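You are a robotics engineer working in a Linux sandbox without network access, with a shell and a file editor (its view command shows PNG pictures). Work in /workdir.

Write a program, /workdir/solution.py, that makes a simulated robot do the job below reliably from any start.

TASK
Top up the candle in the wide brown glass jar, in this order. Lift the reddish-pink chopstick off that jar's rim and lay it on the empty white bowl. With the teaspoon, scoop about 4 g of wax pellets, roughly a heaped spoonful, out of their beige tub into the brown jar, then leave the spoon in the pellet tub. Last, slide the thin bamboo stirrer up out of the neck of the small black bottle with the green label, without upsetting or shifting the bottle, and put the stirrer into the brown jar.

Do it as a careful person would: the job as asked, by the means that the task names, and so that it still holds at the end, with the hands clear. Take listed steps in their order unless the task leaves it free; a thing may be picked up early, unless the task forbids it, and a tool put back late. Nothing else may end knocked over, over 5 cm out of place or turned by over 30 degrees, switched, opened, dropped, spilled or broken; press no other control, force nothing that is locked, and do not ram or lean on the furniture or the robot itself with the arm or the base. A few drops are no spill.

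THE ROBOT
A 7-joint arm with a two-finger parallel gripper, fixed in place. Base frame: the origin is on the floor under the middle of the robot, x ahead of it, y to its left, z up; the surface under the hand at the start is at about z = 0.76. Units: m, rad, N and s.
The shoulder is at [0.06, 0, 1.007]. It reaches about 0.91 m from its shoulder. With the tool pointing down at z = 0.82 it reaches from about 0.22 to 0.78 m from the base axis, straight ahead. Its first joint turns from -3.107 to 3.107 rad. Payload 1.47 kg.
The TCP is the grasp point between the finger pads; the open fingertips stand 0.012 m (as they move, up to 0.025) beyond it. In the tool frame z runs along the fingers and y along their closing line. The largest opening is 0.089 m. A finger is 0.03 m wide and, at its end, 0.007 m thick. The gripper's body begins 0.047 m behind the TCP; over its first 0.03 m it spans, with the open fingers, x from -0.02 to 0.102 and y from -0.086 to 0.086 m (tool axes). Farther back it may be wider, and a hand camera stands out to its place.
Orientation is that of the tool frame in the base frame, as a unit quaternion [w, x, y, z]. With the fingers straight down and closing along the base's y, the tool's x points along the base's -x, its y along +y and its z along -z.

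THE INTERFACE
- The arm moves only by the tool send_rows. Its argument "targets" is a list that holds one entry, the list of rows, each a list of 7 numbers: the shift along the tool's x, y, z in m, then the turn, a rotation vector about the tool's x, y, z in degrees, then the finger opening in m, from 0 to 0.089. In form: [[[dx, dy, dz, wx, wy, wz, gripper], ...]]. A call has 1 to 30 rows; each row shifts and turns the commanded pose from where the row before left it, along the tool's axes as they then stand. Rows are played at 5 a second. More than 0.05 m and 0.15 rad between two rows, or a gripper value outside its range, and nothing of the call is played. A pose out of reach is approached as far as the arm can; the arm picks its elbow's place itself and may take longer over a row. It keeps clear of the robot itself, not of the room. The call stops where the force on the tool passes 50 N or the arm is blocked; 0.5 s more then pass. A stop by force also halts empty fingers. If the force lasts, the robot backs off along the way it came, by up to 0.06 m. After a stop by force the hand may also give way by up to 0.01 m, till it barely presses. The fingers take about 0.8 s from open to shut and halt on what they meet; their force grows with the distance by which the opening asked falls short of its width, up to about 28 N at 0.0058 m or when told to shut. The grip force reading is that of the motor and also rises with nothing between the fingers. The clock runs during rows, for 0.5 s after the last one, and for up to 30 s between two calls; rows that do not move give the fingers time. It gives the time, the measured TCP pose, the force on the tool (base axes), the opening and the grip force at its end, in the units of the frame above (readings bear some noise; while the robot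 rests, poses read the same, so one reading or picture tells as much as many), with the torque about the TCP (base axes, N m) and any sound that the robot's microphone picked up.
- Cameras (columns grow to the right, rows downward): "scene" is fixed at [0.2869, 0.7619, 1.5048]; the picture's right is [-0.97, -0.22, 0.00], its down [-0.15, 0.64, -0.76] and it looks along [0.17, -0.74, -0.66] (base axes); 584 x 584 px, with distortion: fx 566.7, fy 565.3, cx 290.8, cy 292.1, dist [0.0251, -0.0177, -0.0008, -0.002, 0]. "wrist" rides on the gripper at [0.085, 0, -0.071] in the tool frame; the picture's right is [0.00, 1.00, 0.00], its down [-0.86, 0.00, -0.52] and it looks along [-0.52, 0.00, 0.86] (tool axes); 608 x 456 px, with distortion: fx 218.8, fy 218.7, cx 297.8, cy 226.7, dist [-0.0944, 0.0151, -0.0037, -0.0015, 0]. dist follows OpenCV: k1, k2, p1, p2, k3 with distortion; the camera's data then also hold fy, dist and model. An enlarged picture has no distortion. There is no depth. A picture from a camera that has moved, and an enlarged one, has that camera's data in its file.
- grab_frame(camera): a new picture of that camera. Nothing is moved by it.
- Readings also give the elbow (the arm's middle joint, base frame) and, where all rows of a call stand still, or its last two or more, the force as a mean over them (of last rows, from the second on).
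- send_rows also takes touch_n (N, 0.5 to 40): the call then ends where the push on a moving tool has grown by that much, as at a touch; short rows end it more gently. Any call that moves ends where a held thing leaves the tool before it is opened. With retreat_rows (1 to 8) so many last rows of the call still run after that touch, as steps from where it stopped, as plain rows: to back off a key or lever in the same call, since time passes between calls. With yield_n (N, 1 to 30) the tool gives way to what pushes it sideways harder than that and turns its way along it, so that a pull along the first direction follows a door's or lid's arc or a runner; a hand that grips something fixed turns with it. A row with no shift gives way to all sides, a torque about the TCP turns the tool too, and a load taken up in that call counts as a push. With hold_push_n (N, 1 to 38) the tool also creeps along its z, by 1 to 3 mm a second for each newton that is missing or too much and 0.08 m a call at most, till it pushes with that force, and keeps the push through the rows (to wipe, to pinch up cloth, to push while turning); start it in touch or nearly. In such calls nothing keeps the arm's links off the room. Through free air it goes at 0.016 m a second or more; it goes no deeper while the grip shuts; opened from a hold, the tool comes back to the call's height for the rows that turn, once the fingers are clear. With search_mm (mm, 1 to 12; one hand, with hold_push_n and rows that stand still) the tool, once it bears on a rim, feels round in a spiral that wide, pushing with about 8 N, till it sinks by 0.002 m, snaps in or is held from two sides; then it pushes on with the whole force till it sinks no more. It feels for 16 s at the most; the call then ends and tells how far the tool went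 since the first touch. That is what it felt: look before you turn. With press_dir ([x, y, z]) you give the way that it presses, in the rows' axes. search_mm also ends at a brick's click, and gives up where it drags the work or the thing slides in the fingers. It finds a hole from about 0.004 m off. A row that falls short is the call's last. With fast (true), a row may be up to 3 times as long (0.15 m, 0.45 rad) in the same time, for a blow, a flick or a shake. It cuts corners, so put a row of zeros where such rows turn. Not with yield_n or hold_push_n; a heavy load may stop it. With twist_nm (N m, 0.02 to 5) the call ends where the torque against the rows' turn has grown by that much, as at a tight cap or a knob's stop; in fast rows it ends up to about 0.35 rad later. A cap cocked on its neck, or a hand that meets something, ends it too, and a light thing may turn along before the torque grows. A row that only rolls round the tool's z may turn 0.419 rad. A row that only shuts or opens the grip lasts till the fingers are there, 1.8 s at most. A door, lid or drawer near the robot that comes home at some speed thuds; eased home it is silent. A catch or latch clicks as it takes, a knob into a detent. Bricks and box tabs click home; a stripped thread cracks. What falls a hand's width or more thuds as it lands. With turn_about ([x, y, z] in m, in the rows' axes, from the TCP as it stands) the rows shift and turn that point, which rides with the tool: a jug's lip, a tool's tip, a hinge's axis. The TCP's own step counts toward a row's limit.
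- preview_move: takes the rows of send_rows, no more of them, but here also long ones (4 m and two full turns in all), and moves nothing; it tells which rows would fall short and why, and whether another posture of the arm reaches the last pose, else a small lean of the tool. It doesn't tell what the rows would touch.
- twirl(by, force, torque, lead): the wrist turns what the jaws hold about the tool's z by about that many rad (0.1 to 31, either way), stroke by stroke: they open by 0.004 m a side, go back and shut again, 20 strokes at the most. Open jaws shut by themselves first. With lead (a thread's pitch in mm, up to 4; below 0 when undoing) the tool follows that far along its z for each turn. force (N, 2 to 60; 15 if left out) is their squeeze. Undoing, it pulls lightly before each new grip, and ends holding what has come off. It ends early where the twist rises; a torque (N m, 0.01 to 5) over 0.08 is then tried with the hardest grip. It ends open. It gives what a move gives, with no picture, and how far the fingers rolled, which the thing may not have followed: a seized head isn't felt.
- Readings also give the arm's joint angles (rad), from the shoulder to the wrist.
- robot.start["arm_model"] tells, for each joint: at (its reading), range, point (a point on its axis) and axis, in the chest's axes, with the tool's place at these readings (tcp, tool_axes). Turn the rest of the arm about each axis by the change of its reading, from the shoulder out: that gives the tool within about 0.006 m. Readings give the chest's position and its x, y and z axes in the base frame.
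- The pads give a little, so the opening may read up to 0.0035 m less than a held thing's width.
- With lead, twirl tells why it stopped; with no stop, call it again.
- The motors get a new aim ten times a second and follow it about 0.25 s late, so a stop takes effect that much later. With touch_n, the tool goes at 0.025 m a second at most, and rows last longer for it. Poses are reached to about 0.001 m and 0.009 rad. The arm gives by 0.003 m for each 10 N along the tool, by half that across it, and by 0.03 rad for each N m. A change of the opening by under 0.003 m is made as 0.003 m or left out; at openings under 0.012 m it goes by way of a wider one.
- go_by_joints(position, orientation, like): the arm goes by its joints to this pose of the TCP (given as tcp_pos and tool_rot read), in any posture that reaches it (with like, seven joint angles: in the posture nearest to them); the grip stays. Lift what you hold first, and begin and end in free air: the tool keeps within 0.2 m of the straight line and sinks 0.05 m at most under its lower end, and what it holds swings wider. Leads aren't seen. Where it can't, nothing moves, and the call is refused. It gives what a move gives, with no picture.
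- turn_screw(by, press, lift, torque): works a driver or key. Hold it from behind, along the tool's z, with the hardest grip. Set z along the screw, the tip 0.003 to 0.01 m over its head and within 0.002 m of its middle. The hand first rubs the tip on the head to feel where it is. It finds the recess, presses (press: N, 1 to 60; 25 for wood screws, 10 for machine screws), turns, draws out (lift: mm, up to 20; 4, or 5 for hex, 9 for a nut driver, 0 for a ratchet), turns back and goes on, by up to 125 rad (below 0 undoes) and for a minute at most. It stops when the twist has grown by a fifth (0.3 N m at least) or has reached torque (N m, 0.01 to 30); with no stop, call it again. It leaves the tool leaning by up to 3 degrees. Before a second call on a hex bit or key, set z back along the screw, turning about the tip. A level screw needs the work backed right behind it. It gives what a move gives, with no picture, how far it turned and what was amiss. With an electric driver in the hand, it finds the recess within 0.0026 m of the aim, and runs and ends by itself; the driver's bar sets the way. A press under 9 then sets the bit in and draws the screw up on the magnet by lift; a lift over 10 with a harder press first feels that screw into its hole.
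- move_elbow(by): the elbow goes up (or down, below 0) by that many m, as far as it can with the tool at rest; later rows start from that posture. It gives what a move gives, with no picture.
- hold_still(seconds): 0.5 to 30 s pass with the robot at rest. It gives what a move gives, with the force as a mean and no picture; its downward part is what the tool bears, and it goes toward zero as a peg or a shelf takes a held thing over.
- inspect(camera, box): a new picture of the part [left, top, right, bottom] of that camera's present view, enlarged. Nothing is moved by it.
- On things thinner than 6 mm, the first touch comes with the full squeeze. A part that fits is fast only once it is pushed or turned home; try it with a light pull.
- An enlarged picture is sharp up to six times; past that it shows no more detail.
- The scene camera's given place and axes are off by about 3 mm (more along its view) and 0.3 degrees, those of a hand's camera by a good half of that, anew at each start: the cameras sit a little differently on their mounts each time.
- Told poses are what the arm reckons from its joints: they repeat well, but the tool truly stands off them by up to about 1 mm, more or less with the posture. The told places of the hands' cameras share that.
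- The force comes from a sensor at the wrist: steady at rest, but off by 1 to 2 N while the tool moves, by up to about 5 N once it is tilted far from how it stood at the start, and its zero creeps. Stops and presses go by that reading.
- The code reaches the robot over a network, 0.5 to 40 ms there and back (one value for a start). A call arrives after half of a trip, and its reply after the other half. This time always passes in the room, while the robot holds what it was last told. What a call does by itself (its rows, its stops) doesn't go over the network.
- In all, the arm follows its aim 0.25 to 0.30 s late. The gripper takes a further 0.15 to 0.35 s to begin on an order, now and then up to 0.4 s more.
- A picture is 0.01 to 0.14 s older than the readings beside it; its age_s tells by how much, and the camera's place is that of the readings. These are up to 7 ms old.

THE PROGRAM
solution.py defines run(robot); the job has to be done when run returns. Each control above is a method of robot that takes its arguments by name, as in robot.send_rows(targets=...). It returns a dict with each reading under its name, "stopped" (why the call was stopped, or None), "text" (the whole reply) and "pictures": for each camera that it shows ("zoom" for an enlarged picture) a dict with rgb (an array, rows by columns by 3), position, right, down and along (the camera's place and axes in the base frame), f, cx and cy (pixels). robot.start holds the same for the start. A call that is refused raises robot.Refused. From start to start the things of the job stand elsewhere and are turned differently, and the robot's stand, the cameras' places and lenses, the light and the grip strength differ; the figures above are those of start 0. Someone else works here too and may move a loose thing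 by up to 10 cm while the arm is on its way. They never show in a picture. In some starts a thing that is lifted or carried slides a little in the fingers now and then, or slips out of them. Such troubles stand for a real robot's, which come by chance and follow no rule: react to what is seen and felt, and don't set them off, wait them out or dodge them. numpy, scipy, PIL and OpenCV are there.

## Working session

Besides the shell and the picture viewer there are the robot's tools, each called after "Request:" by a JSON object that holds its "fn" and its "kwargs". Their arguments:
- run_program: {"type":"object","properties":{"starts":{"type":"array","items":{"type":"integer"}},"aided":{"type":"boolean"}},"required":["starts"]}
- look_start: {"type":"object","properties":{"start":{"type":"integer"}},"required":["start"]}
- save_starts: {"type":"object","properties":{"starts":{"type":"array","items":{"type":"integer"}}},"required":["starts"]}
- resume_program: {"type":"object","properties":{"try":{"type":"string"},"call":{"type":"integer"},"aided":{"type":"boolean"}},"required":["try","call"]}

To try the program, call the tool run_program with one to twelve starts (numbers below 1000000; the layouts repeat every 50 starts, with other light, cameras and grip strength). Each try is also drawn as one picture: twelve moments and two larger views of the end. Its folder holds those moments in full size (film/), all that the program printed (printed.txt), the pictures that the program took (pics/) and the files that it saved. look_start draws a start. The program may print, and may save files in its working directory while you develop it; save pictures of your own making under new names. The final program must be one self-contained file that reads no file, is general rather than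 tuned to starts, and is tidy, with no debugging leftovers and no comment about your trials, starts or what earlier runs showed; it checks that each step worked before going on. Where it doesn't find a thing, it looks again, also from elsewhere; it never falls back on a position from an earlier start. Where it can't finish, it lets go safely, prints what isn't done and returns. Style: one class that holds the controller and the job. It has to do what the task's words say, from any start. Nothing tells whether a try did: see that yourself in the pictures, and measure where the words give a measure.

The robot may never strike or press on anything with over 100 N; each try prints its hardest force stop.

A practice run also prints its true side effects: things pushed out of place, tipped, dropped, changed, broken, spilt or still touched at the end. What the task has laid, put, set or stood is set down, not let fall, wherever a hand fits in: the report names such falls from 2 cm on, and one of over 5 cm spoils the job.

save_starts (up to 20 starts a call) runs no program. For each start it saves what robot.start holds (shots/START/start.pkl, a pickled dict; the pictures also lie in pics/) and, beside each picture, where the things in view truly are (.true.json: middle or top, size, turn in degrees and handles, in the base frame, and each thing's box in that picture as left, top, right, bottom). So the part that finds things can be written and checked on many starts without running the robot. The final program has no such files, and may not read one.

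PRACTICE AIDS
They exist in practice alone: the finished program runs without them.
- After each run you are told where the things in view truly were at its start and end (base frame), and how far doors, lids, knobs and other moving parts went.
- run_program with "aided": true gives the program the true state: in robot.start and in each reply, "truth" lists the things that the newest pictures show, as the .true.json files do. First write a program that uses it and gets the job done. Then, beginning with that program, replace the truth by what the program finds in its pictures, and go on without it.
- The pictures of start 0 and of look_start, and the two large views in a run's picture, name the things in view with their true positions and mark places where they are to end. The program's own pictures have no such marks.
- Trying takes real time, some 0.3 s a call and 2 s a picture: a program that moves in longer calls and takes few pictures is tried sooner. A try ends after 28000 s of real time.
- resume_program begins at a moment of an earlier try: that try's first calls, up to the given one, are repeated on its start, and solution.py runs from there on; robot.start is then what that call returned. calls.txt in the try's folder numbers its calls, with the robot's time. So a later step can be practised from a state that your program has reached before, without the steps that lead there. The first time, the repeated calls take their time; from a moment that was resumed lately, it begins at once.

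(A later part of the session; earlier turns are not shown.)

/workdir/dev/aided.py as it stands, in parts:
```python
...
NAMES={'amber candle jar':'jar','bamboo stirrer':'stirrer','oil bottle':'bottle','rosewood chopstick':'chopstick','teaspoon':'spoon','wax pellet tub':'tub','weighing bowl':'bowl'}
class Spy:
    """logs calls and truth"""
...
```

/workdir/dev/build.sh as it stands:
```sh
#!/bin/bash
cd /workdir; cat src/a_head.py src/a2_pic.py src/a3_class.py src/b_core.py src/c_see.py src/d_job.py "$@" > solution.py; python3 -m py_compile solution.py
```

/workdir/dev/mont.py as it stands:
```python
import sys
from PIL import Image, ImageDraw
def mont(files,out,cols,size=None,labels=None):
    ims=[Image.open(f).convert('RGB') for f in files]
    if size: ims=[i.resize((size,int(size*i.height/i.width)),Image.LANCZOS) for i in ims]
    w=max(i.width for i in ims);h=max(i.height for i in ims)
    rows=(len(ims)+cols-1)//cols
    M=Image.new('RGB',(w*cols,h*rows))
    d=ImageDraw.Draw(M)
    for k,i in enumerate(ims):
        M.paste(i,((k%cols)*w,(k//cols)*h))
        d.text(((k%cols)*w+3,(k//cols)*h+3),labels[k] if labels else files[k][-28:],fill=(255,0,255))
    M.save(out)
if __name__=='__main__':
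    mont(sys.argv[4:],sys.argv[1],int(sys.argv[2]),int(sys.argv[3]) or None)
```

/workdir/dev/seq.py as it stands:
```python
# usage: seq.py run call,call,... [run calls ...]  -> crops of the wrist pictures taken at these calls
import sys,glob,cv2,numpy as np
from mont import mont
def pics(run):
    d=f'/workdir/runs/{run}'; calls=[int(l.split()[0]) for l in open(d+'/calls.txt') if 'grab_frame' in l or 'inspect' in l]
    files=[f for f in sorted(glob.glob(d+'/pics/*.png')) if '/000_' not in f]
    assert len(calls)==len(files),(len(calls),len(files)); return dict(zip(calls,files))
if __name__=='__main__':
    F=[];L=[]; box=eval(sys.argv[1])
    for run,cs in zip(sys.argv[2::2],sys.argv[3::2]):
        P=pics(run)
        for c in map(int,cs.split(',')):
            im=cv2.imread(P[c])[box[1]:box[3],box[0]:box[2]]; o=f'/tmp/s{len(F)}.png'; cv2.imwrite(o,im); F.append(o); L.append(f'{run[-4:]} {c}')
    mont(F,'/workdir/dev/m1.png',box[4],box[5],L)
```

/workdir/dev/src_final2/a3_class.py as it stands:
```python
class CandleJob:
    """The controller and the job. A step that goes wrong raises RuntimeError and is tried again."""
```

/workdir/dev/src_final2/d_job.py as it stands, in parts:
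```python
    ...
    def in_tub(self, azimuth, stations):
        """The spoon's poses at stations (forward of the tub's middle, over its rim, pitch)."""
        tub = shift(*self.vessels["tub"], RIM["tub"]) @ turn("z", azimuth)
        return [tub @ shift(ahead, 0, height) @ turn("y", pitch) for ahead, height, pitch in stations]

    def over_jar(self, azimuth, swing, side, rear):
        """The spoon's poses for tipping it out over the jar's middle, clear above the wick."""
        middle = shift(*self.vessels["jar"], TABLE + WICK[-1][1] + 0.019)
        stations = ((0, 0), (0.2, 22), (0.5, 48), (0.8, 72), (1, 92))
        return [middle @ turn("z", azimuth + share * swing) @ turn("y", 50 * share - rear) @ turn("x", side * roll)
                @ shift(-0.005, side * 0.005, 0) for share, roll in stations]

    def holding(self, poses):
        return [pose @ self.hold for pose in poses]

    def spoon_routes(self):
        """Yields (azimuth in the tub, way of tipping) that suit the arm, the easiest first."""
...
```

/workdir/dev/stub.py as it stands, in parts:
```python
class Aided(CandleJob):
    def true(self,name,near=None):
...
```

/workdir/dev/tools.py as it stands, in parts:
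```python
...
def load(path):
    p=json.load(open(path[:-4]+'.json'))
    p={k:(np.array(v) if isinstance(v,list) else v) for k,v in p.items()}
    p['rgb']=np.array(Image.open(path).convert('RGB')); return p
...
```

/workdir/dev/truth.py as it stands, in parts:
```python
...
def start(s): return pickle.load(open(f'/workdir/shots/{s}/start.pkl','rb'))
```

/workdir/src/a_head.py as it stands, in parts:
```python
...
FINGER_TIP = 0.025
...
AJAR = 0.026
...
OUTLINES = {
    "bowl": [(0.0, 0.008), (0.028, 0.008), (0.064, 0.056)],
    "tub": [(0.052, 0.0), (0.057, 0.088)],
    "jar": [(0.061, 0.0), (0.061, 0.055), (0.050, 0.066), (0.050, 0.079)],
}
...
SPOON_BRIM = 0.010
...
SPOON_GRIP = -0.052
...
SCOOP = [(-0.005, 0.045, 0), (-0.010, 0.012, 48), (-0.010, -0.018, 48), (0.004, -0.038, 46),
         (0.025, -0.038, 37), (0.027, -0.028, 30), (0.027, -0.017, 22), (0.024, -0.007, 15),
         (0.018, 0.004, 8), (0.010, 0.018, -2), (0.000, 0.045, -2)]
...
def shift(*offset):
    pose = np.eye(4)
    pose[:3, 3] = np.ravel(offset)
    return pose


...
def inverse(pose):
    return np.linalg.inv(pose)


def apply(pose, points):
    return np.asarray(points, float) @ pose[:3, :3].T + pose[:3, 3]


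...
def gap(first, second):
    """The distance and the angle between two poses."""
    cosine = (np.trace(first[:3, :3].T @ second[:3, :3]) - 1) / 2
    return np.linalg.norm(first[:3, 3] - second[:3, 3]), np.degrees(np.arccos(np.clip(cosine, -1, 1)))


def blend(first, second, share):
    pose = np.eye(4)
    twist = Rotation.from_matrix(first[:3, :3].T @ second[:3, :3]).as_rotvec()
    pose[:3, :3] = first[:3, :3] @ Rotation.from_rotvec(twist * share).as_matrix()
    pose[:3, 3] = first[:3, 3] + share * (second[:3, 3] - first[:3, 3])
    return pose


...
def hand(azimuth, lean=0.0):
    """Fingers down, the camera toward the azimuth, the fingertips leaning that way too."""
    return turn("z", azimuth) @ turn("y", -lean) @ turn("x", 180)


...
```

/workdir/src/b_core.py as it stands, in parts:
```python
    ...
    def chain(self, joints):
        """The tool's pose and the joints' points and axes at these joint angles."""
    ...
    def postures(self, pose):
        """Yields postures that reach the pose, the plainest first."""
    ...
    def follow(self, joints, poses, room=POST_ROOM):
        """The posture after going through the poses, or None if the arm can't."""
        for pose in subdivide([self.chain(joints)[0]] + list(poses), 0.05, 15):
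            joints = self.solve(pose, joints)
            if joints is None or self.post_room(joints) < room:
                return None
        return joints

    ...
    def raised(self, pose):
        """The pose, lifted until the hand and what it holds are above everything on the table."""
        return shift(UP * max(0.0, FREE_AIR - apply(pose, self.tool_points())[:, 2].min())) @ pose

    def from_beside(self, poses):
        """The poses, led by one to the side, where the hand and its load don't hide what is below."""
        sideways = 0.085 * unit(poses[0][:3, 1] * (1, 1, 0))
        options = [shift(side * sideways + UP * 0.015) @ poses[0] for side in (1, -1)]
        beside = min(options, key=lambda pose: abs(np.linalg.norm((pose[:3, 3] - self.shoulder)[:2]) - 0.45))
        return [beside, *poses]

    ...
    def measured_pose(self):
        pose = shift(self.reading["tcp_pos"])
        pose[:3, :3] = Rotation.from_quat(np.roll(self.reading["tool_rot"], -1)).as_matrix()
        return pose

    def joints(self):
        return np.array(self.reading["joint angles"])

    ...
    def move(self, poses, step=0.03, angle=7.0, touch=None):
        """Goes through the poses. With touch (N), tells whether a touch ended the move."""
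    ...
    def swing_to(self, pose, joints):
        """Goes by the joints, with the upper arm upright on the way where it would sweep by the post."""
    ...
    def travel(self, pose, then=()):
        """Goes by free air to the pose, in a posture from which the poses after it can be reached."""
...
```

View /workdir/dev/m1.png

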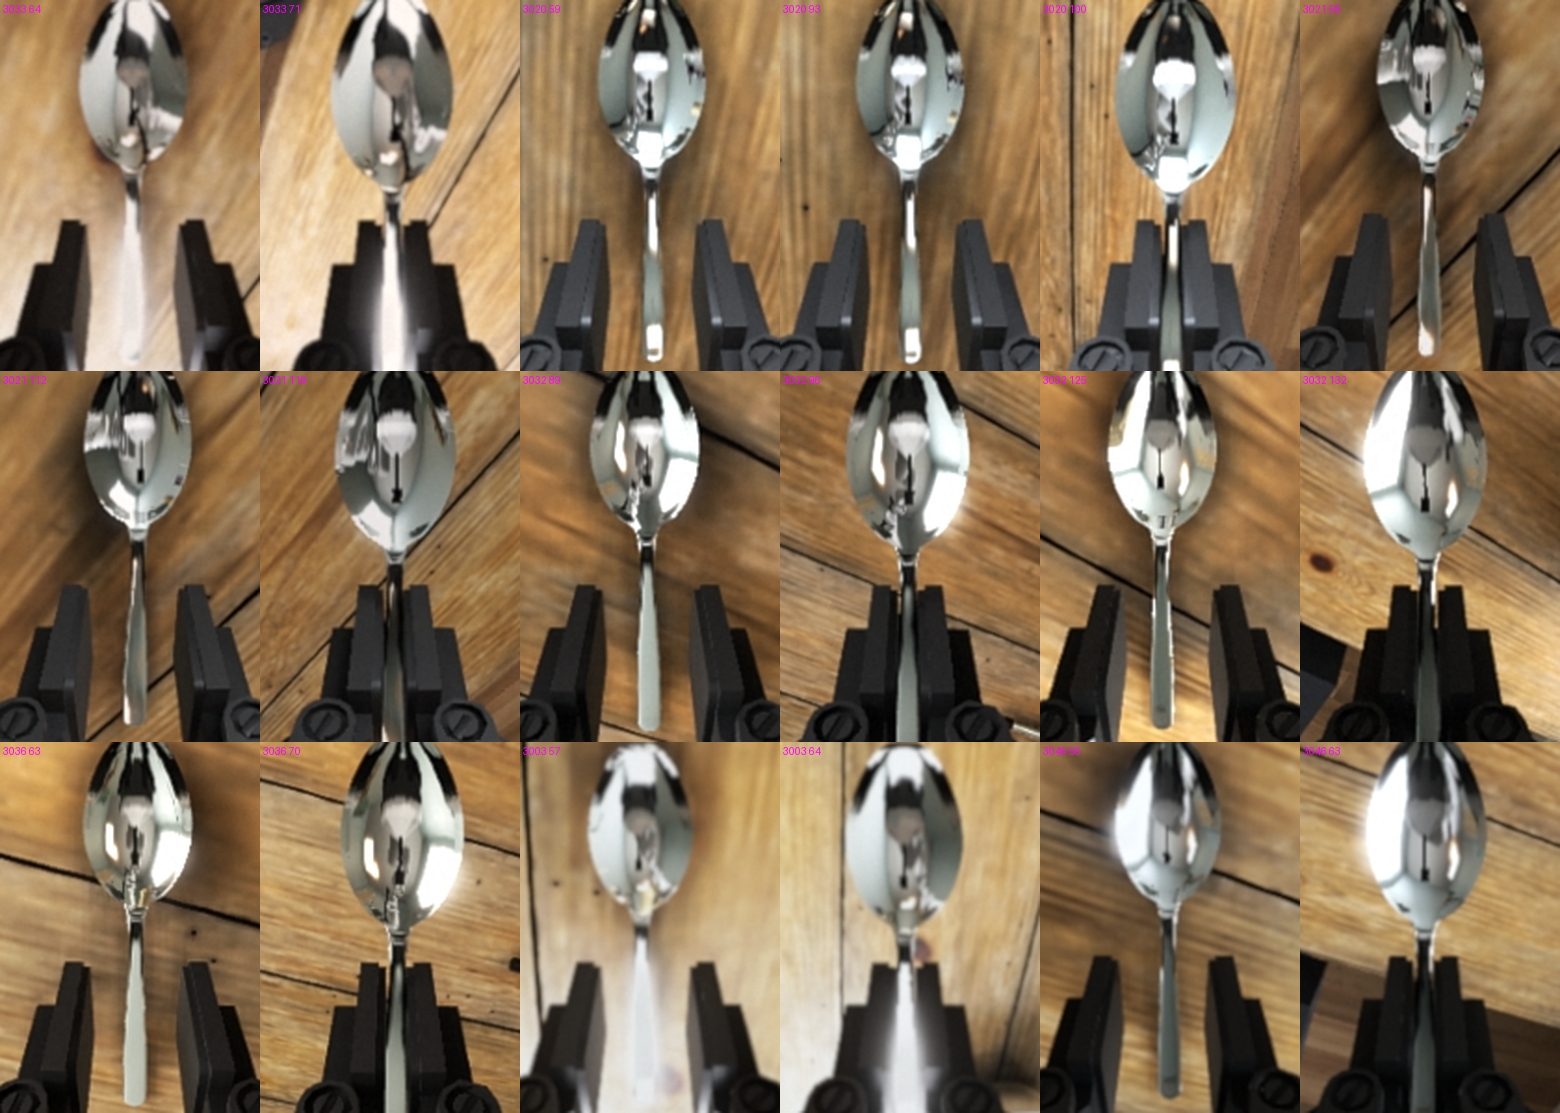

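```bash
cd /workdir; cat dev/stub.py | head -50; cat dev/x3.py | head -40; cat > dev/x10.py <<'E'

def run(robot):
    spy=Spy(robot); job=CandleJob.__new__(CandleJob); spy.job=job
    import pickle
    st=pickle.load(open('/workdir/shots/33/start.pkl','rb')) if 0 else None
    print(robot.start['text'][:900]); print(list(robot.start))
E

```

```text
class Aided(CandleJob):
    def true(self,name,near=None):
        t=self.robot.truth[name]; c=np.array(t['centre'])
        if name in OUTLINES or name=='bottle': return c[:2]
        if name=='spoon': return shift(c[0],c[1],TABLE+SPOON_BRIM)@turn('z',t['yaw'])@shift(0.047,0,0)
        L=STICKS[name][0]; best=None
        for s in (1,-1):
            d=turn('z',t['yaw'])[:3,:3]@np.array([np.cos(np.radians(t['tilt'])),0,s*np.sin(np.radians(t['tilt']))])
            if name=='stirrer':
                d=d*np.sign(d[2]); st=along(c-d*L/2,d)
                cost=np.linalg.norm(apply(st,(0.057,0,0))[:2]-self.true('bottle')) if near is None else -d@near[:3,0]
                if near is None: cost=-(d[:2]@(c[:2]-self.true('bottle')))
            else:
                st=along(c-d*L/2,d); cost=0 if near is None else -d@near[:3,0]
            if best is None or cost<best[0]: best=(cost,st)
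        return best[1]
    def snap(self,tag):
        self.robot.tag=tag; self.robot.grab_frame(camera='wrist'); self.robot.tag=''
    def store(self,name):
        v=self.true(name)
        if name in OUTLINES: self.vessels[name]=v
        elif name=='spoon': self.spoon=v
        else: self.sticks[name]=v
        if name=='stirrer': self.bottle=self.true('bottle')
    def zoom(self,tag,point,half):
        w=self.robot.start['pictures']['wrist']; P0=shift(self.robot.start['tcp_pos']); P0[:3,:3]=Rotation.from_quat(np.roll(self.robot.start['tool_rot'],-1)).as_matrix()
        C=shift(w['position']); C[:3,:3]=np.array([w['right'],w['down'],w['along']]).T
        q=apply(inverse(self.measured_pose()@inverse(P0)@C),point); u=w['cx']+w['f']*q[0]/q[2]; v=w['cy']+w['f']*q[1]/q[2]; h=half*w['f']/q[2]
        self.robot.tag=tag; self.robot.inspect(camera='wrist',box=[int(max(0,u-h)),int(max(0,v-h)),int(min(607,u+h)),int(min(455,v+h))]); self.robot.tag=''
    def find(self,name):
        if not hasattr(self,'surveyed'):
            self.surveyed=1; self.view_of(self.bench,0.55,(12,24,36)); self.snap('survey')
        if name not in self.robot.truth: self.robot.grab_frame(camera='scene')
        c=np.array(self.robot.truth[name]['centre']); c[2]=TABLE; c[:2]+=np.random.uniform(-0.015,0.015,2)
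        if name=='stirrer':
            c[2]=0.84
            for ch in (-35,35):
                self.view_of(c,0.33,(40,48),(ch,)); self.snap('find stirrer'); self.zoom('zoom stirrer',c,0.08)
        elif name!='chopstick':
            self.view_of(c); self.snap('find '+name)
        self.store(name)
    def confirm(self,name):
        self.snap('confirm '+name)
        old=self.spoon if name=='spoon' else self.sticks[name]
        if gap(old,self.true(name))[0]>0.004: raise RuntimeError(f'the {name} was moved')
    def has_moved(self,name):
        old=self.vessels[name]; self.store(name)
        return np.linalg.norm(old-self.vessels[name])>0.003
    def check_hold(self): self.has_slid()
    def has_slid(self):
def run(robot):
    job=resume(robot,8); job.grip=AJAR; r=job.robot
    def st(tag):
        t=r.truth['spoon']; print(tag,t['centre'],t['yaw'],t['tilt'],job.reading['opening'])
    r.grab_frame(camera='wrist'); job.store('spoon'); job.move([shift(UP*0.05)@job.pose])
    for k in range(4):
        try: job.pick_spoon(); st('picked'); break
        except RuntimeError as e: print(e); job.back_off(); job.store('spoon'); st('retry')
    for k in range(3):
        tip=job.scoop(); st('scooped'); 
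        if k<2:
            o=job.pose@inverse(job.hold); job.move_spoon([o@turn('y',40)@turn('x',70),o],0.01,5); job.has_slid(); st('dumped')
    job.pour(tip); st('poured'); job.leave_spoon(); st('left')
```

```bash
cd /workdir; grep -n "def resume" -A16 dev/*.py | head -40; cat dev/inject.py | head -30; diff <(sed -n '/def travel/,/def set_grip/p' dev/final_2.py) <(sed -n '/def travel/,/def set_grip/p' dev/final_3.py); python3 - <<'E'
import json,glob
# earlier logged spoon carries by joints: duration and joint change
import numpy as np
R=[]
for f in sorted(glob.glob('/workdir/runs/0[12]*/log.jsonl')):
    prev=None
    for l in open(f):
        e=json.loads(l)
        if e['what']=='go_by_joints' and e['held']=='spoon' and prev: R.append((round(e['time_s']-prev['time_s'],1),round(float(np.abs(np.subtract(e['joint angles'],prev['joint angles'])).max()),2),e['opening'],f.split('/')[3]))
        if e.get('joint angles'): prev=e
print(len(R),sorted(R,key=lambda r:r[2])[:8],sorted(R)[-5:])
E
```

```text
dev/x1.py:2:def resume(robot,s,cls=Aided):
dev/x1.py-3-    st=pickle.load(open(f'/workdir/shots/{s}/start.pkl','rb'))
dev/x1.py-4-    now=robot.start; spy=Spy(robot); spy.start=st; job=cls(spy); spy.job=job
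dev/x1.py-5-    job.reading=now; job.pose=job.measured_pose()
dev/x1.py-6-    for c in ('scene','wrist'):
dev/x1.py-7-        for t in json.load(open(f'/workdir/shots/{s}/pics/000_{c}.true.json'))['things']:
dev/x1.py-8-            if t['name'] in NAMES: spy.truth.setdefault(NAMES[t['name']],t)
dev/x1.py-9-    for n in OUTLINES: job.store(n)
dev/x1.py-10-    return job
dev/x1.py-11-VAR={
dev/x1.py-12-'A':SCOOP,
dev/x1.py-13-'B':[(-0.005,0.045,0),(-0.005,0.012,45),(-0.005,-0.018,45),(0.008,-0.035,42),(0.026,-0.035,33),(0.028,-0.026,27),(0.028,-0.016,19),(0.024,-0.007,13),(0.018,0.003,6),(0.010,0.016,-3),(0,0.045,-3)],
dev/x1.py-14-'C':[(-0.005,0.045,0),(-0.012,0.012,48),(-0.012,-0.018,48),(0.002,-0.040,46),(0.024,-0.040,36),(0.027,-0.030,29),(0.027,-0.018,20),(0.024,-0.008,13),(0.018,0.003,6),(0.010,0.016,-3),(0,0.045,-3)],
dev/x1.py-15-}
dev/x1.py-16-def run(robot):
dev/x1.py-17-    job=resume(robot,0); job.held='spoon'; job.grip=0.0
dev/x1.py-18-    job.hold=shift(SPOON_GRIP,0,0.0019-SPOON_BRIM)@hand(0,5)@shift(0,0,-FINGER_TIP)

class Inject(Watch):
    done=()
    def pick_stick(self,name,hold,way_out):
        if name in self.done: return Watch.pick_stick(self,name,hold,way_out)
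        self.done+=(name,)
        Watch.pick_stick(self,name,hold,way_out)
        c=np.mean([self.vessels[k] for k in ('jar','tub')],0)
        things=[*self.vessels.values(), np.array(self.robot.truth.get('spoon',{'centre':[9,9]})['centre'][:2])]
        c=max(patch(c,0.1,0.01),key=lambda p:min(np.linalg.norm(p-t) for t in things)-2*max(0,np.linalg.norm(p-self.shoulder[:2])-0.55))
        pose=hand(self.outward(c)+30,20); pts=apply(pose,self.tool_points()); mid=apply(pose@inverse(self.hold),self.shape_of(name)).mean(0)
        self.travel(shift(*(c-mid[:2]),TABLE+0.03-pts[:,2].min())@pose)
        print(f'   [{self.robot.n}] INJECT drop {name}')
        self.held=None; self.set_grip(0.02); self.robot.hold_still(seconds=1); self.held=name; self.set_grip(0.0)
def run(robot):
    spy=Spy(robot); job=Inject(spy); spy.job=job
    job.run(); print(*VALUES,'calls',spy.n,'cpu',round(time.process_time()))
8d7
<             orientation = np.roll(Rotation.from_matrix(above[:3, :3]).as_quat(), 1)
10,11c9
<                 reading = self.robot.go_by_joints(
<                     position=above[:3, 3].tolist(), orientation=orientation.tolist(), like=joints.tolist())
---
>                 self.swing_to(above, joints)
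14,15d11
<             if not self.arrive(reading, above) and reading["stopped"]:
<                 raise RuntimeError(reading["stopped"])
213 [(2.2, 0.97, 0.0, '022_start41'), (4.5, 3.35, 0.0027, '012_start0'), (1.0, 0.03, 0.0029, '016_start8'), (2.0, 1.1, 0.0067, '019_start19'), (2.0, 1.14, 0.0067, '019_start20'), (1.7, 0.82, 0.0067, '019_start21'), (1.9, 0.83, 0.0067, '019_start21'), (1.5, 0.71, 0.0067, '019_start21')] [(4.6, 3.35, 0.0079, '013_start16'), (4.6, 3.4, 0.0072, '021_start39'), (5.1, 3.89, 0.007, '022_start42'), (5.3, 4.11, 0.008, '010_start7'), (5.6, 4.35, 0.0072, '018_start10')]
```

```bash
cd /workdir; cat > dev/res.py <<'E'

import pickle
def resume(robot,s,cls=CandleJob,held=None):
    st=pickle.load(open(f'/workdir/shots/{s%50}/start.pkl','rb'))
    now=robot.start; spy=Spy(robot); spy.start=st; job=cls(spy); spy.job=job
    job.reading=now; job.pose=job.measured_pose(); job.grip=0.0 if held else AJAR; job.camera_error=np.zeros(3)
    for c in ('scene','wrist'):
        for t in json.load(open(f'/workdir/shots/{s%50}/pics/000_{c}.true.json'))['things']:
            if t['name'] in NAMES: spy.truth.setdefault(NAMES[t['name']],t)
    for n in OUTLINES: job.seen[n]=job.vessels[n]=np.array(spy.truth[n]['centre'][:2])
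    if held: job.held='spoon'; job.hold=shift(SPOON_GRIP,0,0.0019-SPOON_BRIM)@hand(0,5)@shift(0,0,-FINGER_TIP)
    return job
def state(job,tag):
    r=job.robot.grab_frame(camera='wrist'); t=job.robot.truth['spoon']
    rel=apply(inverse(job.measured_pose()),t['centre'])
    print(tag,job.reading['time_s'],'open',job.reading['opening'],'F',job.reading['grasp_force'],'rel',np.round(rel*1000,1),'tilt',t['tilt'],'yaw',t['yaw'],t['centre'],job.reading['stopped'])
E
cat > dev/x10.py <<'E'
def run(robot):
    job=resume(robot,33,held=True); state(job,'start')
    azimuth,tip=next(job.spoon_routes())
    route=job.from_beside(job.holding(job.in_tub(azimuth,SCOOP)+job.over_jar(*tip)))
    print(np.round(job.joints(),2),np.round(job.pose[:3,3],3),np.round(route[0][:3,3],3))
    try: job.travel(route[0],route[1:])
    except RuntimeError as e: print(e)
    print(job.reading['text'][:900]); state(job,'after')
E
dev/build.sh dev/aided.py dev/res.py dev/x10.py
```

```text
(no output)
```

Request:
{"fn": "resume_program", "kwargs": {"try": "028_start3033", "call": 72, "aided": true}}

```text
start 3033: the program ran to its end; ended at 99 s after 3 calls; force stops 0; side effects: spoon is still touched; picture: runs/029_start3033/film.png
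truly, at the start (base frame, m): rosewood chopstick middle [0.234, 0.652, 0.843], turned 168.0 degrees; weighing bowl middle [0.431, 0.747, 0.788], turned 112.0 degrees; teaspoon middle [0.043, 0.336, 0.767], turned -157.0 degrees; wax pellet tub middle [0.427, 0.338, 0.804], turned 12.0 degrees; amber candle jar middle [0.257, 0.659, 0.817], turned 0.0 degrees; bamboo stirrer middle [0.035, 0.812, 0.838], turned 168.0 degrees; oil bottle middle [0.029, 0.813, 0.79], turned -12.0 degrees
truly, at the end (base frame, m): rosewood chopstick middle [0.437, 0.735, 0.82], turned -60.0 degrees; weighing bowl middle [0.431, 0.747, 0.788], turned 112.0 degrees; teaspoon middle [0.108, 0.254, 0.759], turned 63.0 degrees; wax pellet tub middle [0.427, 0.338, 0.804], turned 12.0 degrees; amber candle jar middle [0.257, 0.659, 0.817], turned 0.0 degrees; bamboo stirrer middle [0.035, 0.812, 0.838], turned 168.0 degrees; oil bottle middle [0.029, 0.813, 0.79], turned -12.0 degrees; rose petal middle [0.146, 0.579, 0.763], turned 98.0 degrees; rose petal middle [0.132, 0.594, 0.763], turned 96.0 degrees; rose petal middle [0.151, 0.612, 0.763], turned 101.0 degrees; rose petal middle [0.145, 0.621, 0.763], turned 10.0 degrees; rose petal middle [0.152, 0.637, 0.763], turned 33.0 degrees; rose petal middle [0.192, 0.671, 0.762], turned 97.0 degrees; rose bud middle [0.175, 0.701, 0.765], turned 11.0 degrees; rose petal middle [0.059, 0.674, 0.763], turned -12.0 degrees; rose bud middle [0.164, 0.706, 0.766], turned -165.0 degrees
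start 96.9 open 0.0072 F 28.1 rel [ 5.6 -0.5 20.3] tilt 3 yaw -156.0 [0.043, 0.336, 0.977] None
[ 1.49 -0.44  0.05  2.37  0.1   1.25 -2.06] [0.05  0.339 0.997] [0.398 0.239 0.925]
   [2] stopped: the held thing left the tool; the commanded pose is now the measured one
the spoon slipped out of the fingers
time_s: 99.2
tcp_pos: [0.2075, 0.3399, 0.9971]
tool_rot: [-0.039, 0.477, 0.878, 0.022]
contact_force: [1.4, -1.6, -0.6]
torque: [0.2, 0.17, 0.0]
opening: 0.0
grasp_force: 22.4
joint angles: [1.079, -0.393, 0.035, 2.353, 0.098, 1.136, -1.073]
elbow: [0.0279, -0.0551, 1.298]
chest position: [0.0001, -0.0002, 1.007]
chest axes: [[1.0, -0.0001, -0.0002], [0.0001, 1.0, 0.0002], [0.0002, -0.0002, 1.0]]
heard: thud
stopped: the held thing left the tool; the commanded pose is now the measured one
after 99.2 open 0.0 F 22.4 rel [ -39.1 -130.6  235.4] tilt 15 yaw 63.0 [0.108, 0.254, 0.759] the held thing left the tool; the commanded pose is now the measured one
```

```bash
cd /workdir; cat > dev/x10.py <<'E'
def run(robot):
    job=resume(robot,33,held=True); state(job,'start')
    azimuth,tip=next(job.spoon_routes())
    route=job.from_beside(job.holding(job.in_tub(azimuth,SCOOP)+job.over_jar(*tip)))
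    a,b=job.pose,job.raised(route[0]); print(gap(a,b))
    try:
        for k in range(1,11):
            job.move([blend(a,b,k/10)],0.012,4); state(job,k)
    except RuntimeError as e: print(e); print(job.reading['text'][:500]); state(job,'after')
E
dev/build.sh dev/aided.py dev/res.py dev/x10.py
```

```text
(no output)
```

Request:
{"fn": "resume_program", "kwargs": {"try": "028_start3033", "call": 72, "aided": true}}

```text
start 3033: the program ran to its end; ended at 106 s after 13 calls; force stops 0; side effects: spoon is still touched; picture: runs/030_start3033/film.png
truly, at the start (base frame, m): rosewood chopstick middle [0.234, 0.652, 0.843], turned 168.0 degrees; weighing bowl middle [0.431, 0.747, 0.788], turned 112.0 degrees; teaspoon middle [0.043, 0.336, 0.767], turned -157.0 degrees; wax pellet tub middle [0.427, 0.338, 0.804], turned 12.0 degrees; amber candle jar middle [0.257, 0.659, 0.817], turned 0.0 degrees; bamboo stirrer middle [0.035, 0.812, 0.838], turned 168.0 degrees; oil bottle middle [0.029, 0.813, 0.79], turned -12.0 degrees
truly, at the end (base frame, m): rosewood chopstick middle [0.437, 0.735, 0.82], turned -60.0 degrees; weighing bowl middle [0.431, 0.747, 0.788], turned 112.0 degrees; teaspoon middle [0.248, 0.276, 0.977], turned -58.0 degrees; wax pellet tub middle [0.427, 0.338, 0.804], turned 12.0 degrees; amber candle jar middle [0.257, 0.659, 0.817], turned 0.0 degrees; bamboo stirrer middle [0.035, 0.812, 0.838], turned 168.0 degrees; oil bottle middle [0.029, 0.813, 0.79], turned -12.0 degrees; rose petal middle [0.146, 0.579, 0.763], turned 98.0 degrees; rose petal middle [0.132, 0.594, 0.763], turned 96.0 degrees; rose petal middle [0.151, 0.612, 0.763], turned 101.0 degrees; rose petal middle [0.145, 0.621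, 0.763], turned 10.0 degrees; rose petal middle [0.152, 0.637, 0.763], turned 33.0 degrees
start 96.9 open 0.0072 F 28.1 rel [ 5.6 -0.5 20.3] tilt 3 yaw -156.0 [0.043, 0.336, 0.977] None
(np.float64(0.36235029890526255), np.float64(174.3038979108643))
1 98.6 open 0.0072 F 27.2 rel [ 5.8 -0.2 21. ] tilt 3 yaw -138.0 [0.078, 0.324, 0.977] None
2 100.2 open 0.0072 F 27.3 rel [ 6.2  0.1 21.1] tilt 3 yaw -121.0 [0.115, 0.313, 0.976] None
3 101.8 open 0.0072 F 27.1 rel [ 6.2 -0.1 20.6] tilt 3 yaw -104.0 [0.152, 0.302, 0.976] None
4 103.4 open 0.0072 F 27.8 rel [ 5.8  0.4 20.4] tilt 3 yaw -86.0 [0.189, 0.292, 0.977] None
5 105.0 open 0.0072 F 27.1 rel [ 5.7  0.7 20.8] tilt 3 yaw -68.0 [0.226, 0.282, 0.976] None
the arm fell short
time_s: 106.4
tcp_pos: [0.2445, 0.282, 0.9968]
tool_rot: [0.021, 0.874, -0.484, 0.038]
contact_force: [0.2, -0.3, -0.1]
torque: [0.06, 0.04, 0.0]
opening: 0.0072
grasp_force: 27.6
joint angles: [3.061, -1.745, -0.752, 2.204, -1.164, 2.41, -3.06]
elbow: [0.3571, 0.0119, 0.9939]
out of reach, approached as far as the arm can: row 4 (row 4: joint 1, 7 at its end (1 is at the shoulder); short by 0.007 m and 0.052 rad)
joints allow a turn about the tool's z of: [6.283, 0.0]
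chest position: [-0.0001, 
after 106.4 open 0.0072 F 27.6 rel [ 5.2  0.2 20.3] tilt 3 yaw -58.0 [0.248, 0.276, 0.977] None
```

```bash
cd /workdir; cat > dev/x10.py <<'E'
def run(robot):
    job=resume(robot,33,held=True); state(job,'start')
    azimuth,tip=next(job.spoon_routes())
    route=job.from_beside(job.holding(job.in_tub(azimuth,SCOOP)+job.over_jar(*tip)))
    b=job.raised(route[0]); qa=job.joints(); a=job.pose
    qb=next(q for q in job.postures(b) if job.follow(q,route) is not None); print(np.round(qb,2))
    path=[job.chain(q)[0] for q in np.linspace(qa,qb,12)]
    try:
        for k in range(2):
            job.move(path[1:]); state(job,'rows there'); job.move(path[-2::-1]); state(job,'rows back')
        for k in range(4):
            job.swing_to(b,qb); state(job,'joints there'); job.swing_to(a,qa); state(job,'joints back')
    except RuntimeError as e: print(e); print(job.reading['text'][:100]); state(job,'after')
E
dev/build.sh dev/aided.py dev/res.py dev/x10.py
```

```text
(no output)
```

Request:
{"fn": "resume_program", "kwargs": {"try": "028_start3033", "call": 72, "aided": true}}

```text
start 3033: the program ran to its end; ended at 116 s after 9 calls; force stops 0; side effects: spoon on the floor; picture: runs/031_start3033/film.png
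truly, at the start (base frame, m): rosewood chopstick middle [0.234, 0.652, 0.843], turned 168.0 degrees; weighing bowl middle [0.431, 0.747, 0.788], turned 112.0 degrees; teaspoon middle [0.043, 0.336, 0.767], turned -157.0 degrees; wax pellet tub middle [0.427, 0.338, 0.804], turned 12.0 degrees; amber candle jar middle [0.257, 0.659, 0.817], turned 0.0 degrees; bamboo stirrer middle [0.035, 0.812, 0.838], turned 168.0 degrees; oil bottle middle [0.029, 0.813, 0.79], turned -12.0 degrees
truly, at the end (base frame, m): rosewood chopstick middle [0.437, 0.735, 0.82], turned -60.0 degrees; weighing bowl middle [0.431, 0.747, 0.788], turned 112.0 degrees; teaspoon middle [0.222, 0.258, 0.659], turned -58.0 degrees; wax pellet tub middle [0.427, 0.338, 0.804], turned 12.0 degrees; amber candle jar middle [0.257, 0.659, 0.817], turned 0.0 degrees; bamboo stirrer middle [0.035, 0.812, 0.838], turned 168.0 degrees; oil bottle middle [0.029, 0.813, 0.79], turned -12.0 degrees; rose petal middle [0.146, 0.579, 0.763], turned 98.0 degrees; rose petal middle [0.132, 0.594, 0.763], turned 96.0 degrees; rose petal middle [0.151, 0.612, 0.763], turned 101.0 degrees; rose petal middle [0.145, 0.621, 0.763], turned 10.0 degrees; rose petal middle [0.152, 0.637, 0.763], turned 33.0 degrees; rose petal middle [0.192, 0.671, 0.762], turned 97.0 degrees; rose bud middle [0.175, 0.701, 0.765], turned 11.0 degrees; rose bud middle [0.164, 0.706, 0.766], turned -165.0 degrees; rose petal middle [0.059, 0.674, 0.763], turned -12.0 degrees
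start 96.9 open 0.0072 F 28.1 rel [ 5.6 -0.5 20.3] tilt 3 yaw -156.0 [0.043, 0.336, 0.977] None
[ 0.63 -0.27  0.    2.26 -0.03  1.07  0.32]
rows there 104.8 open 0.0072 F 27.2 rel [ 5.3 -0.1 20.4] tilt 3 yaw 18.0 [0.404, 0.241, 0.976] None
rows back 112.6 open 0.0072 F 27.6 rel [ 5.7 -0.2 20.8] tilt 3 yaw -156.0 [0.042, 0.336, 0.977] None
   [8] stopped: stopped in row 15: the held thing left the tool; the commanded pose is now the measured on
the spoon slipped out of the fingers
time_s: 116.0
tcp_pos: [0.21, 0.3413, 0.997]
tool_rot: [-0.017, 0.491, 0.871, 0.005]
contact_force: 
after 116.0 open 0.0 F 22.9 rel [-89.1 -31.6 324.4] tilt 98 yaw -54.0 [0.221, 0.257, 0.67] stopped in row 15: the held thing left the tool; the commanded pose is now the measured one
```

```bash
cd /workdir; for d in runs/01[3-9]_* runs/02[0-8]_*; do a=$(grep -c "spoon slipped" $d/printed.txt); b=$(grep -c "spoon was moved" $d/printed.txt); c=$(grep -c "\(chopstick\|stirrer\) slipped" $d/printed.txt); e=$(grep -c " slid" $d/printed.txt); echo -n "${d:5:3}_${d:14}:$([ $a -gt 0 ] && echo S$a)$([ $b -gt 0 ] && echo M$b)$([ $c -gt 0 ] && echo K$c)$([ $e -gt 0 ] && echo d$e) "; done; echo; python3 - <<'E'
import json,glob,numpy as np
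for f in sorted(glob.glob('/workdir/runs/0[12]*/log.jsonl')):
    E=[json.loads(l) for l in open(f)]
    for k,e in enumerate(E):
        if e.get('stopped') and 'left the tool' in e['stopped']:
            g=max([i for i in range(k) if E[i]['held'] is None],default=0)
            print(f.split('/')[3],e['held'],e['n'],e['what'][:4],'since grip',round(e['time_s']-E[g]['time_s'],1),'s',np.round(np.subtract(e['tcp_pos'],E[g]['tcp_pos']),3),'open',[x['opening'] for x in E[g:k] if x['opening'] is not None][-4:])
E
```

```text
013_16: 013_2: 013_3: 013_4: 013_5: 013_6: 013_8:M1 013_9: 014_8: 015_8:S1 016_8: 017_10:d4 017_11:d1 018_10:d1 018_12:d1 018_13:d3 018_14:M2d1 018_15:M4d2 018_17:d1 019_14:d1 019_18:M2d2 019_19:S1d2 019_20:M1d1 019_21:M1d14 019_22: 019_23:d1 019_24:S1 020_25:d2 020_26:M1d1 020_27:d1 020_28:M1d1 020_29:d1 020_30:d1 020_31:d1 020_32:d1 021_29:d1 021_33:d1 021_34:d1 021_35: 021_36:M1d1 021_37:d1 021_38:d1 021_39: 021_40:d1 022_41:S1K2d1 022_42:K2d1 022_43:K2 022_44:K1d2 023_44:K1d2 023_45:M1K3 023_46:K2d1 024_29: 024_30: 024_36: 024_47: 024_48:d1 024_49: 025_1002: 025_1007: 025_1008: 025_1015: 025_1021: 025_1024:M1 025_1033: 025_1041: 025_1044: 025_1047: 025_1048: 025_1049:M1 026_2000: 026_2012:S1 026_2017: 026_2019:M1 026_2020: 026_2025: 026_2027: 026_2028: 026_2031: 026_2036: 026_2043: 026_2047: 027_2028: 028_3003: 028_3006:M1 028_3020:S2 028_3021:S4M1 028_3028:S1M1 028_3030: 028_3032:S1M1 028_3033:S1 028_3036: 028_3039: 028_3046: 028_3048: 
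015_start8 spoon 16 send since grip 2.6 s [-0.001 -0.     0.091] open [0.0073, 0.0073]
019_start19 spoon 58 send since grip 2.8 s [-0.001  0.     0.115] open [0.0072, 0.0072]
019_start24 spoon 58 send since grip 2.6 s [-0.    -0.     0.091] open [0.0072, 0.0072]
022_start41 spoon 102 go_b since grip 6.5 s [ 0.069 -0.073  0.214] open [0.0071, 0.0071, 0.0071, 0.0071]
023_start45 stirrer 255 send since grip 65.7 s [0.105 0.181 0.258] open [0.0041, 0.0041, 0.0041, 0.0035]
029_start3033 spoon 2 go_b since grip 2.3 s [0.158 0.001 0.   ] open [0.0072]
```

```bash
cd /workdir; awk '$1>=130 {printf "%s:%s:%s ", $1,$2,substr($4,1,4)}' runs/028_start3021/calls.txt; echo; awk '$1>=130 {printf "%s:%s:%s ", $1,$2,substr($4,1,4)}' runs/028_start3020/calls.txt; echo; cd dev; python3 - <<'E'
from seq import *
import json
for r in ('028_start3021','028_start3020'):
    print(r,[(c,np.round(json.load(open(f[:-4]+'.json'))['position'],2).tolist()) for c,f in pics(r).items() if c>55])
E
```

```text
130:186.8:go_b 131:189.0:go_b 132:190.7:go_b 133:190.8:grab 134:193.4:go_b 135:193.5:grab 136:196.1:send 137:197.6:go_b 138:197.6:prev 139:199.1:send 140:199.2:grab 141:202.2:send 142:202.2:grab 143:204.5:send 144:206.6:send 145:208.2:send 146:209.9:send 147:210.8:go_b 148:210.8:prev 149:212.4:send 150:212.4:grab 151:215.4:send 152:215.4:grab 153:216.6:send 154:218.4:send 155:219.1:send 156:220.7:send 157:221.8:send 158:223.4:send 159:224.9:send 160:226.7:send 161:227.7:send 162:230.3:go_b 163:230.3:grab 164:233.3:go_b 165:233.3:grab 166:235.4:go_b 167:237.8:go_b 168:239.6:go_b 169:239.7:grab 170:242.2:send 171:244.6:go_b 172:244.6:prev 173:246.1:send 174:246.2:grab 175:249.2:send 176:249.2:grab 177:251.7:send 178:253.9:send 179:255.4:send 180:257.2:send 181:258.0:go_b 182:258.1:prev 183:259.6:send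 184:259.6:grab 185:262.6:send 186:262.7:grab 187:263.9:send 188:265.6:send 189:266.3:send 190:267.9:send 191:269.0:send 192:270.6:send 193:272.0:send 
130:183.2:send 131:185.2:send 132:185.9:send 133:187.5:send 134:188.6:send 135:190.3:send 136:190.3:grab 137:191.8:send 138:193.9:go_b 139:193.9:prev 140:195.0:send 141:195.0:grab 142:196.2:send 143:197.3:go_b 144:197.3:prev 145:198.5:send 146:198.5:grab 147:199.7:send 148:200.5:go_b 149:200.5:prev 150:201.7:send 151:201.7:grab 152:202.9:send 153:203.7:go_b 154:203.7:prev 155:204.9:send 156:204.9:grab 157:204.9:grab 158:209.2:send 159:215.7:send 160:219.9:send 161:226.4:send 162:226.4:grab 163:233.1:send 164:235.8:send 165:237.3:hold 166:242.4:send 167:243.8:send 168:245.5:go_b 169:245.6:grab 170:248.3:send 171:249.2:go_b 172:249.2:grab 173:252.4:go_b 174:252.4:prev 175:253.6:send 176:253.6:grab 177:254.8:send 178:255.8:go_b 179:255.8:prev 180:256.9:send 181:256.9:grab 182:258.1:send 183:259.0:go_b 184:259.0:prev 185:260.2:send 186:260.2:grab 187:260.2:grab 188:264.5:send 189:271.0:send 190:275.1:send 191:281.7:send 192:281.7:grab 193:288.4:send 194:290.5:send 195:292.0:hold 196:296.2:send 197:297.6:send 198:299.5:go_b 199:299.5:grab 200:302.3:send 201:303.2:go_b 202:303.2:grab 203:305.8:go_b 204:305.8:prev 205:306.9:send 206:306.9:grab 207:308.1:send 208:309.1:go_b 209:309.1:prev 210:310.3:send 211:310.3:grab 212:311.5:send 213:312.4:go_b 214:312.5:prev 215:313.6:send 216:313.6:grab 217:313.7:grab 218:317.9:send 219:324.4:send 220:328.6:send 221:335.1:send 222:335.1:grab 223:342.0:send 224:344.3:send 225:345.8:hold 226:349.9:send 227:351.0:send 228:353.3:go_b 229:353.3:grab 230:355.1:go_b 231:355.1:grab 232:357.1:go_b 233:357.1:prev 234:359.0:send 235:363.0:send 236:364.1:send 237:365.6:send 238:366.6:hold 239:368.7:send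 240:370.4:send 
028_start3021 [(56, [0.45, 0.11, 0.93]), (58, [0.45, 0.11, 0.88]), (69, [0.66, -0.21, 1.12]), (71, [0.35, -0.24, 1.12]), (75, [0.4, 0.17, 1.12]), (80, [0.38, 0.2, 0.93]), (82, [0.38, 0.2, 0.87]), (87, [0.66, -0.21, 1.12]), (89, [0.35, -0.24, 1.12]), (93, [0.4, 0.2, 1.12]), (95, [0.41, 0.1, 1.11]), (100, [0.44, 0.16, 0.93]), (102, [0.44, 0.16, 0.87]), (110, [0.47, 0.13, 0.93]), (112, [0.47, 0.13, 0.88]), (119, [0.47, 0.13, 0.98]), (125, [0.66, -0.2, 1.12]), (129, [0.35, -0.24, 1.12]), (133, [0.48, -0.04, 1.12]), (135, [0.36, -0.01, 1.11]), (140, [0.4, 0.01, 0.93]), (142, [0.4, 0.01, 0.87]), (150, [0.43, 0.04, 0.93]), (152, [0.43, 0.04, 0.88]), (163, [0.66, -0.21, 1.12]), (165, [0.35, -0.25, 1.12]), (169, [0.38, -0.02, 1.12]), (174, [0.38, -0.02, 0.93]), (176, [0.38, -0.02, 0.87]), (184, [0.41, 0.02, 0.93]), (186, [0.41, 0.02, 0.88])]
028_start3020 [(57, [0.46, -0.04, 0.93]), (59, [0.46, -0.04, 0.88]), (70, [0.46, -0.47, 1.12]), (72, [0.18, -0.34, 1.12]), (76, [0.51, 0.03, 1.12]), (81, [0.51, 0.03, 0.93]), (83, [0.51, 0.03, 0.87]), (91, [0.48, -0.0, 0.93]), (93, [0.48, -0.0, 0.88]), (100, [0.48, -0.0, 0.98]), (106, [0.46, -0.47, 1.12]), (108, [0.18, -0.34, 1.12]), (112, [0.52, -0.08, 1.12]), (117, [0.5, -0.11, 0.93]), (119, [0.5, -0.11, 0.87]), (127, [0.52, -0.07, 0.93]), (129, [0.53, -0.07, 0.88]), (136, [0.53, -0.07, 0.98]), (141, [0.2, -0.42, 1.0]), (146, [0.17, -0.42, 1.02]), (151, [0.16, -0.42, 1.02]), (156, [0.18, -0.42, 1.02]), (157, [0.18, -0.42, 1.02]), (162, [0.45, -0.48, 1.0]), (169, [0.46, -0.47, 1.09]), (172, [0.46, -0.47, 1.09]), (176, [0.18, -0.42, 1.02]), (181, [0.16, -0.42, 1.03]), (186, [0.17, -0.42, 1.03]), (187, [0.17, -0.42, 1.03]), (192, [0.44, -0.48, 1.01]), (199, [0.46, -0.47, 1.09]), (202, [0.46, -0.47, 1.09]), (206, [0.17, -0.42,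 1.03]), (211, [0.15, -0.42, 1.04]), (216, [0.14, -0.43, 1.04]), (217, [0.14, -0.43, 1.04]), (222, [0.41, -0.48, 1.02]), (229, [0.46, -0.47, 1.1]), (231, [0.27, -0.31, 1.27])]
```

```bash
cd /workdir/dev; python3 seq.py "(208,90,388,330,6,260)" 028_start3021 142,152,176,186 028_start3020 119,129,136,141,146,151,156,162,176,192,206,222,169,229
```

```text
(no output)
```

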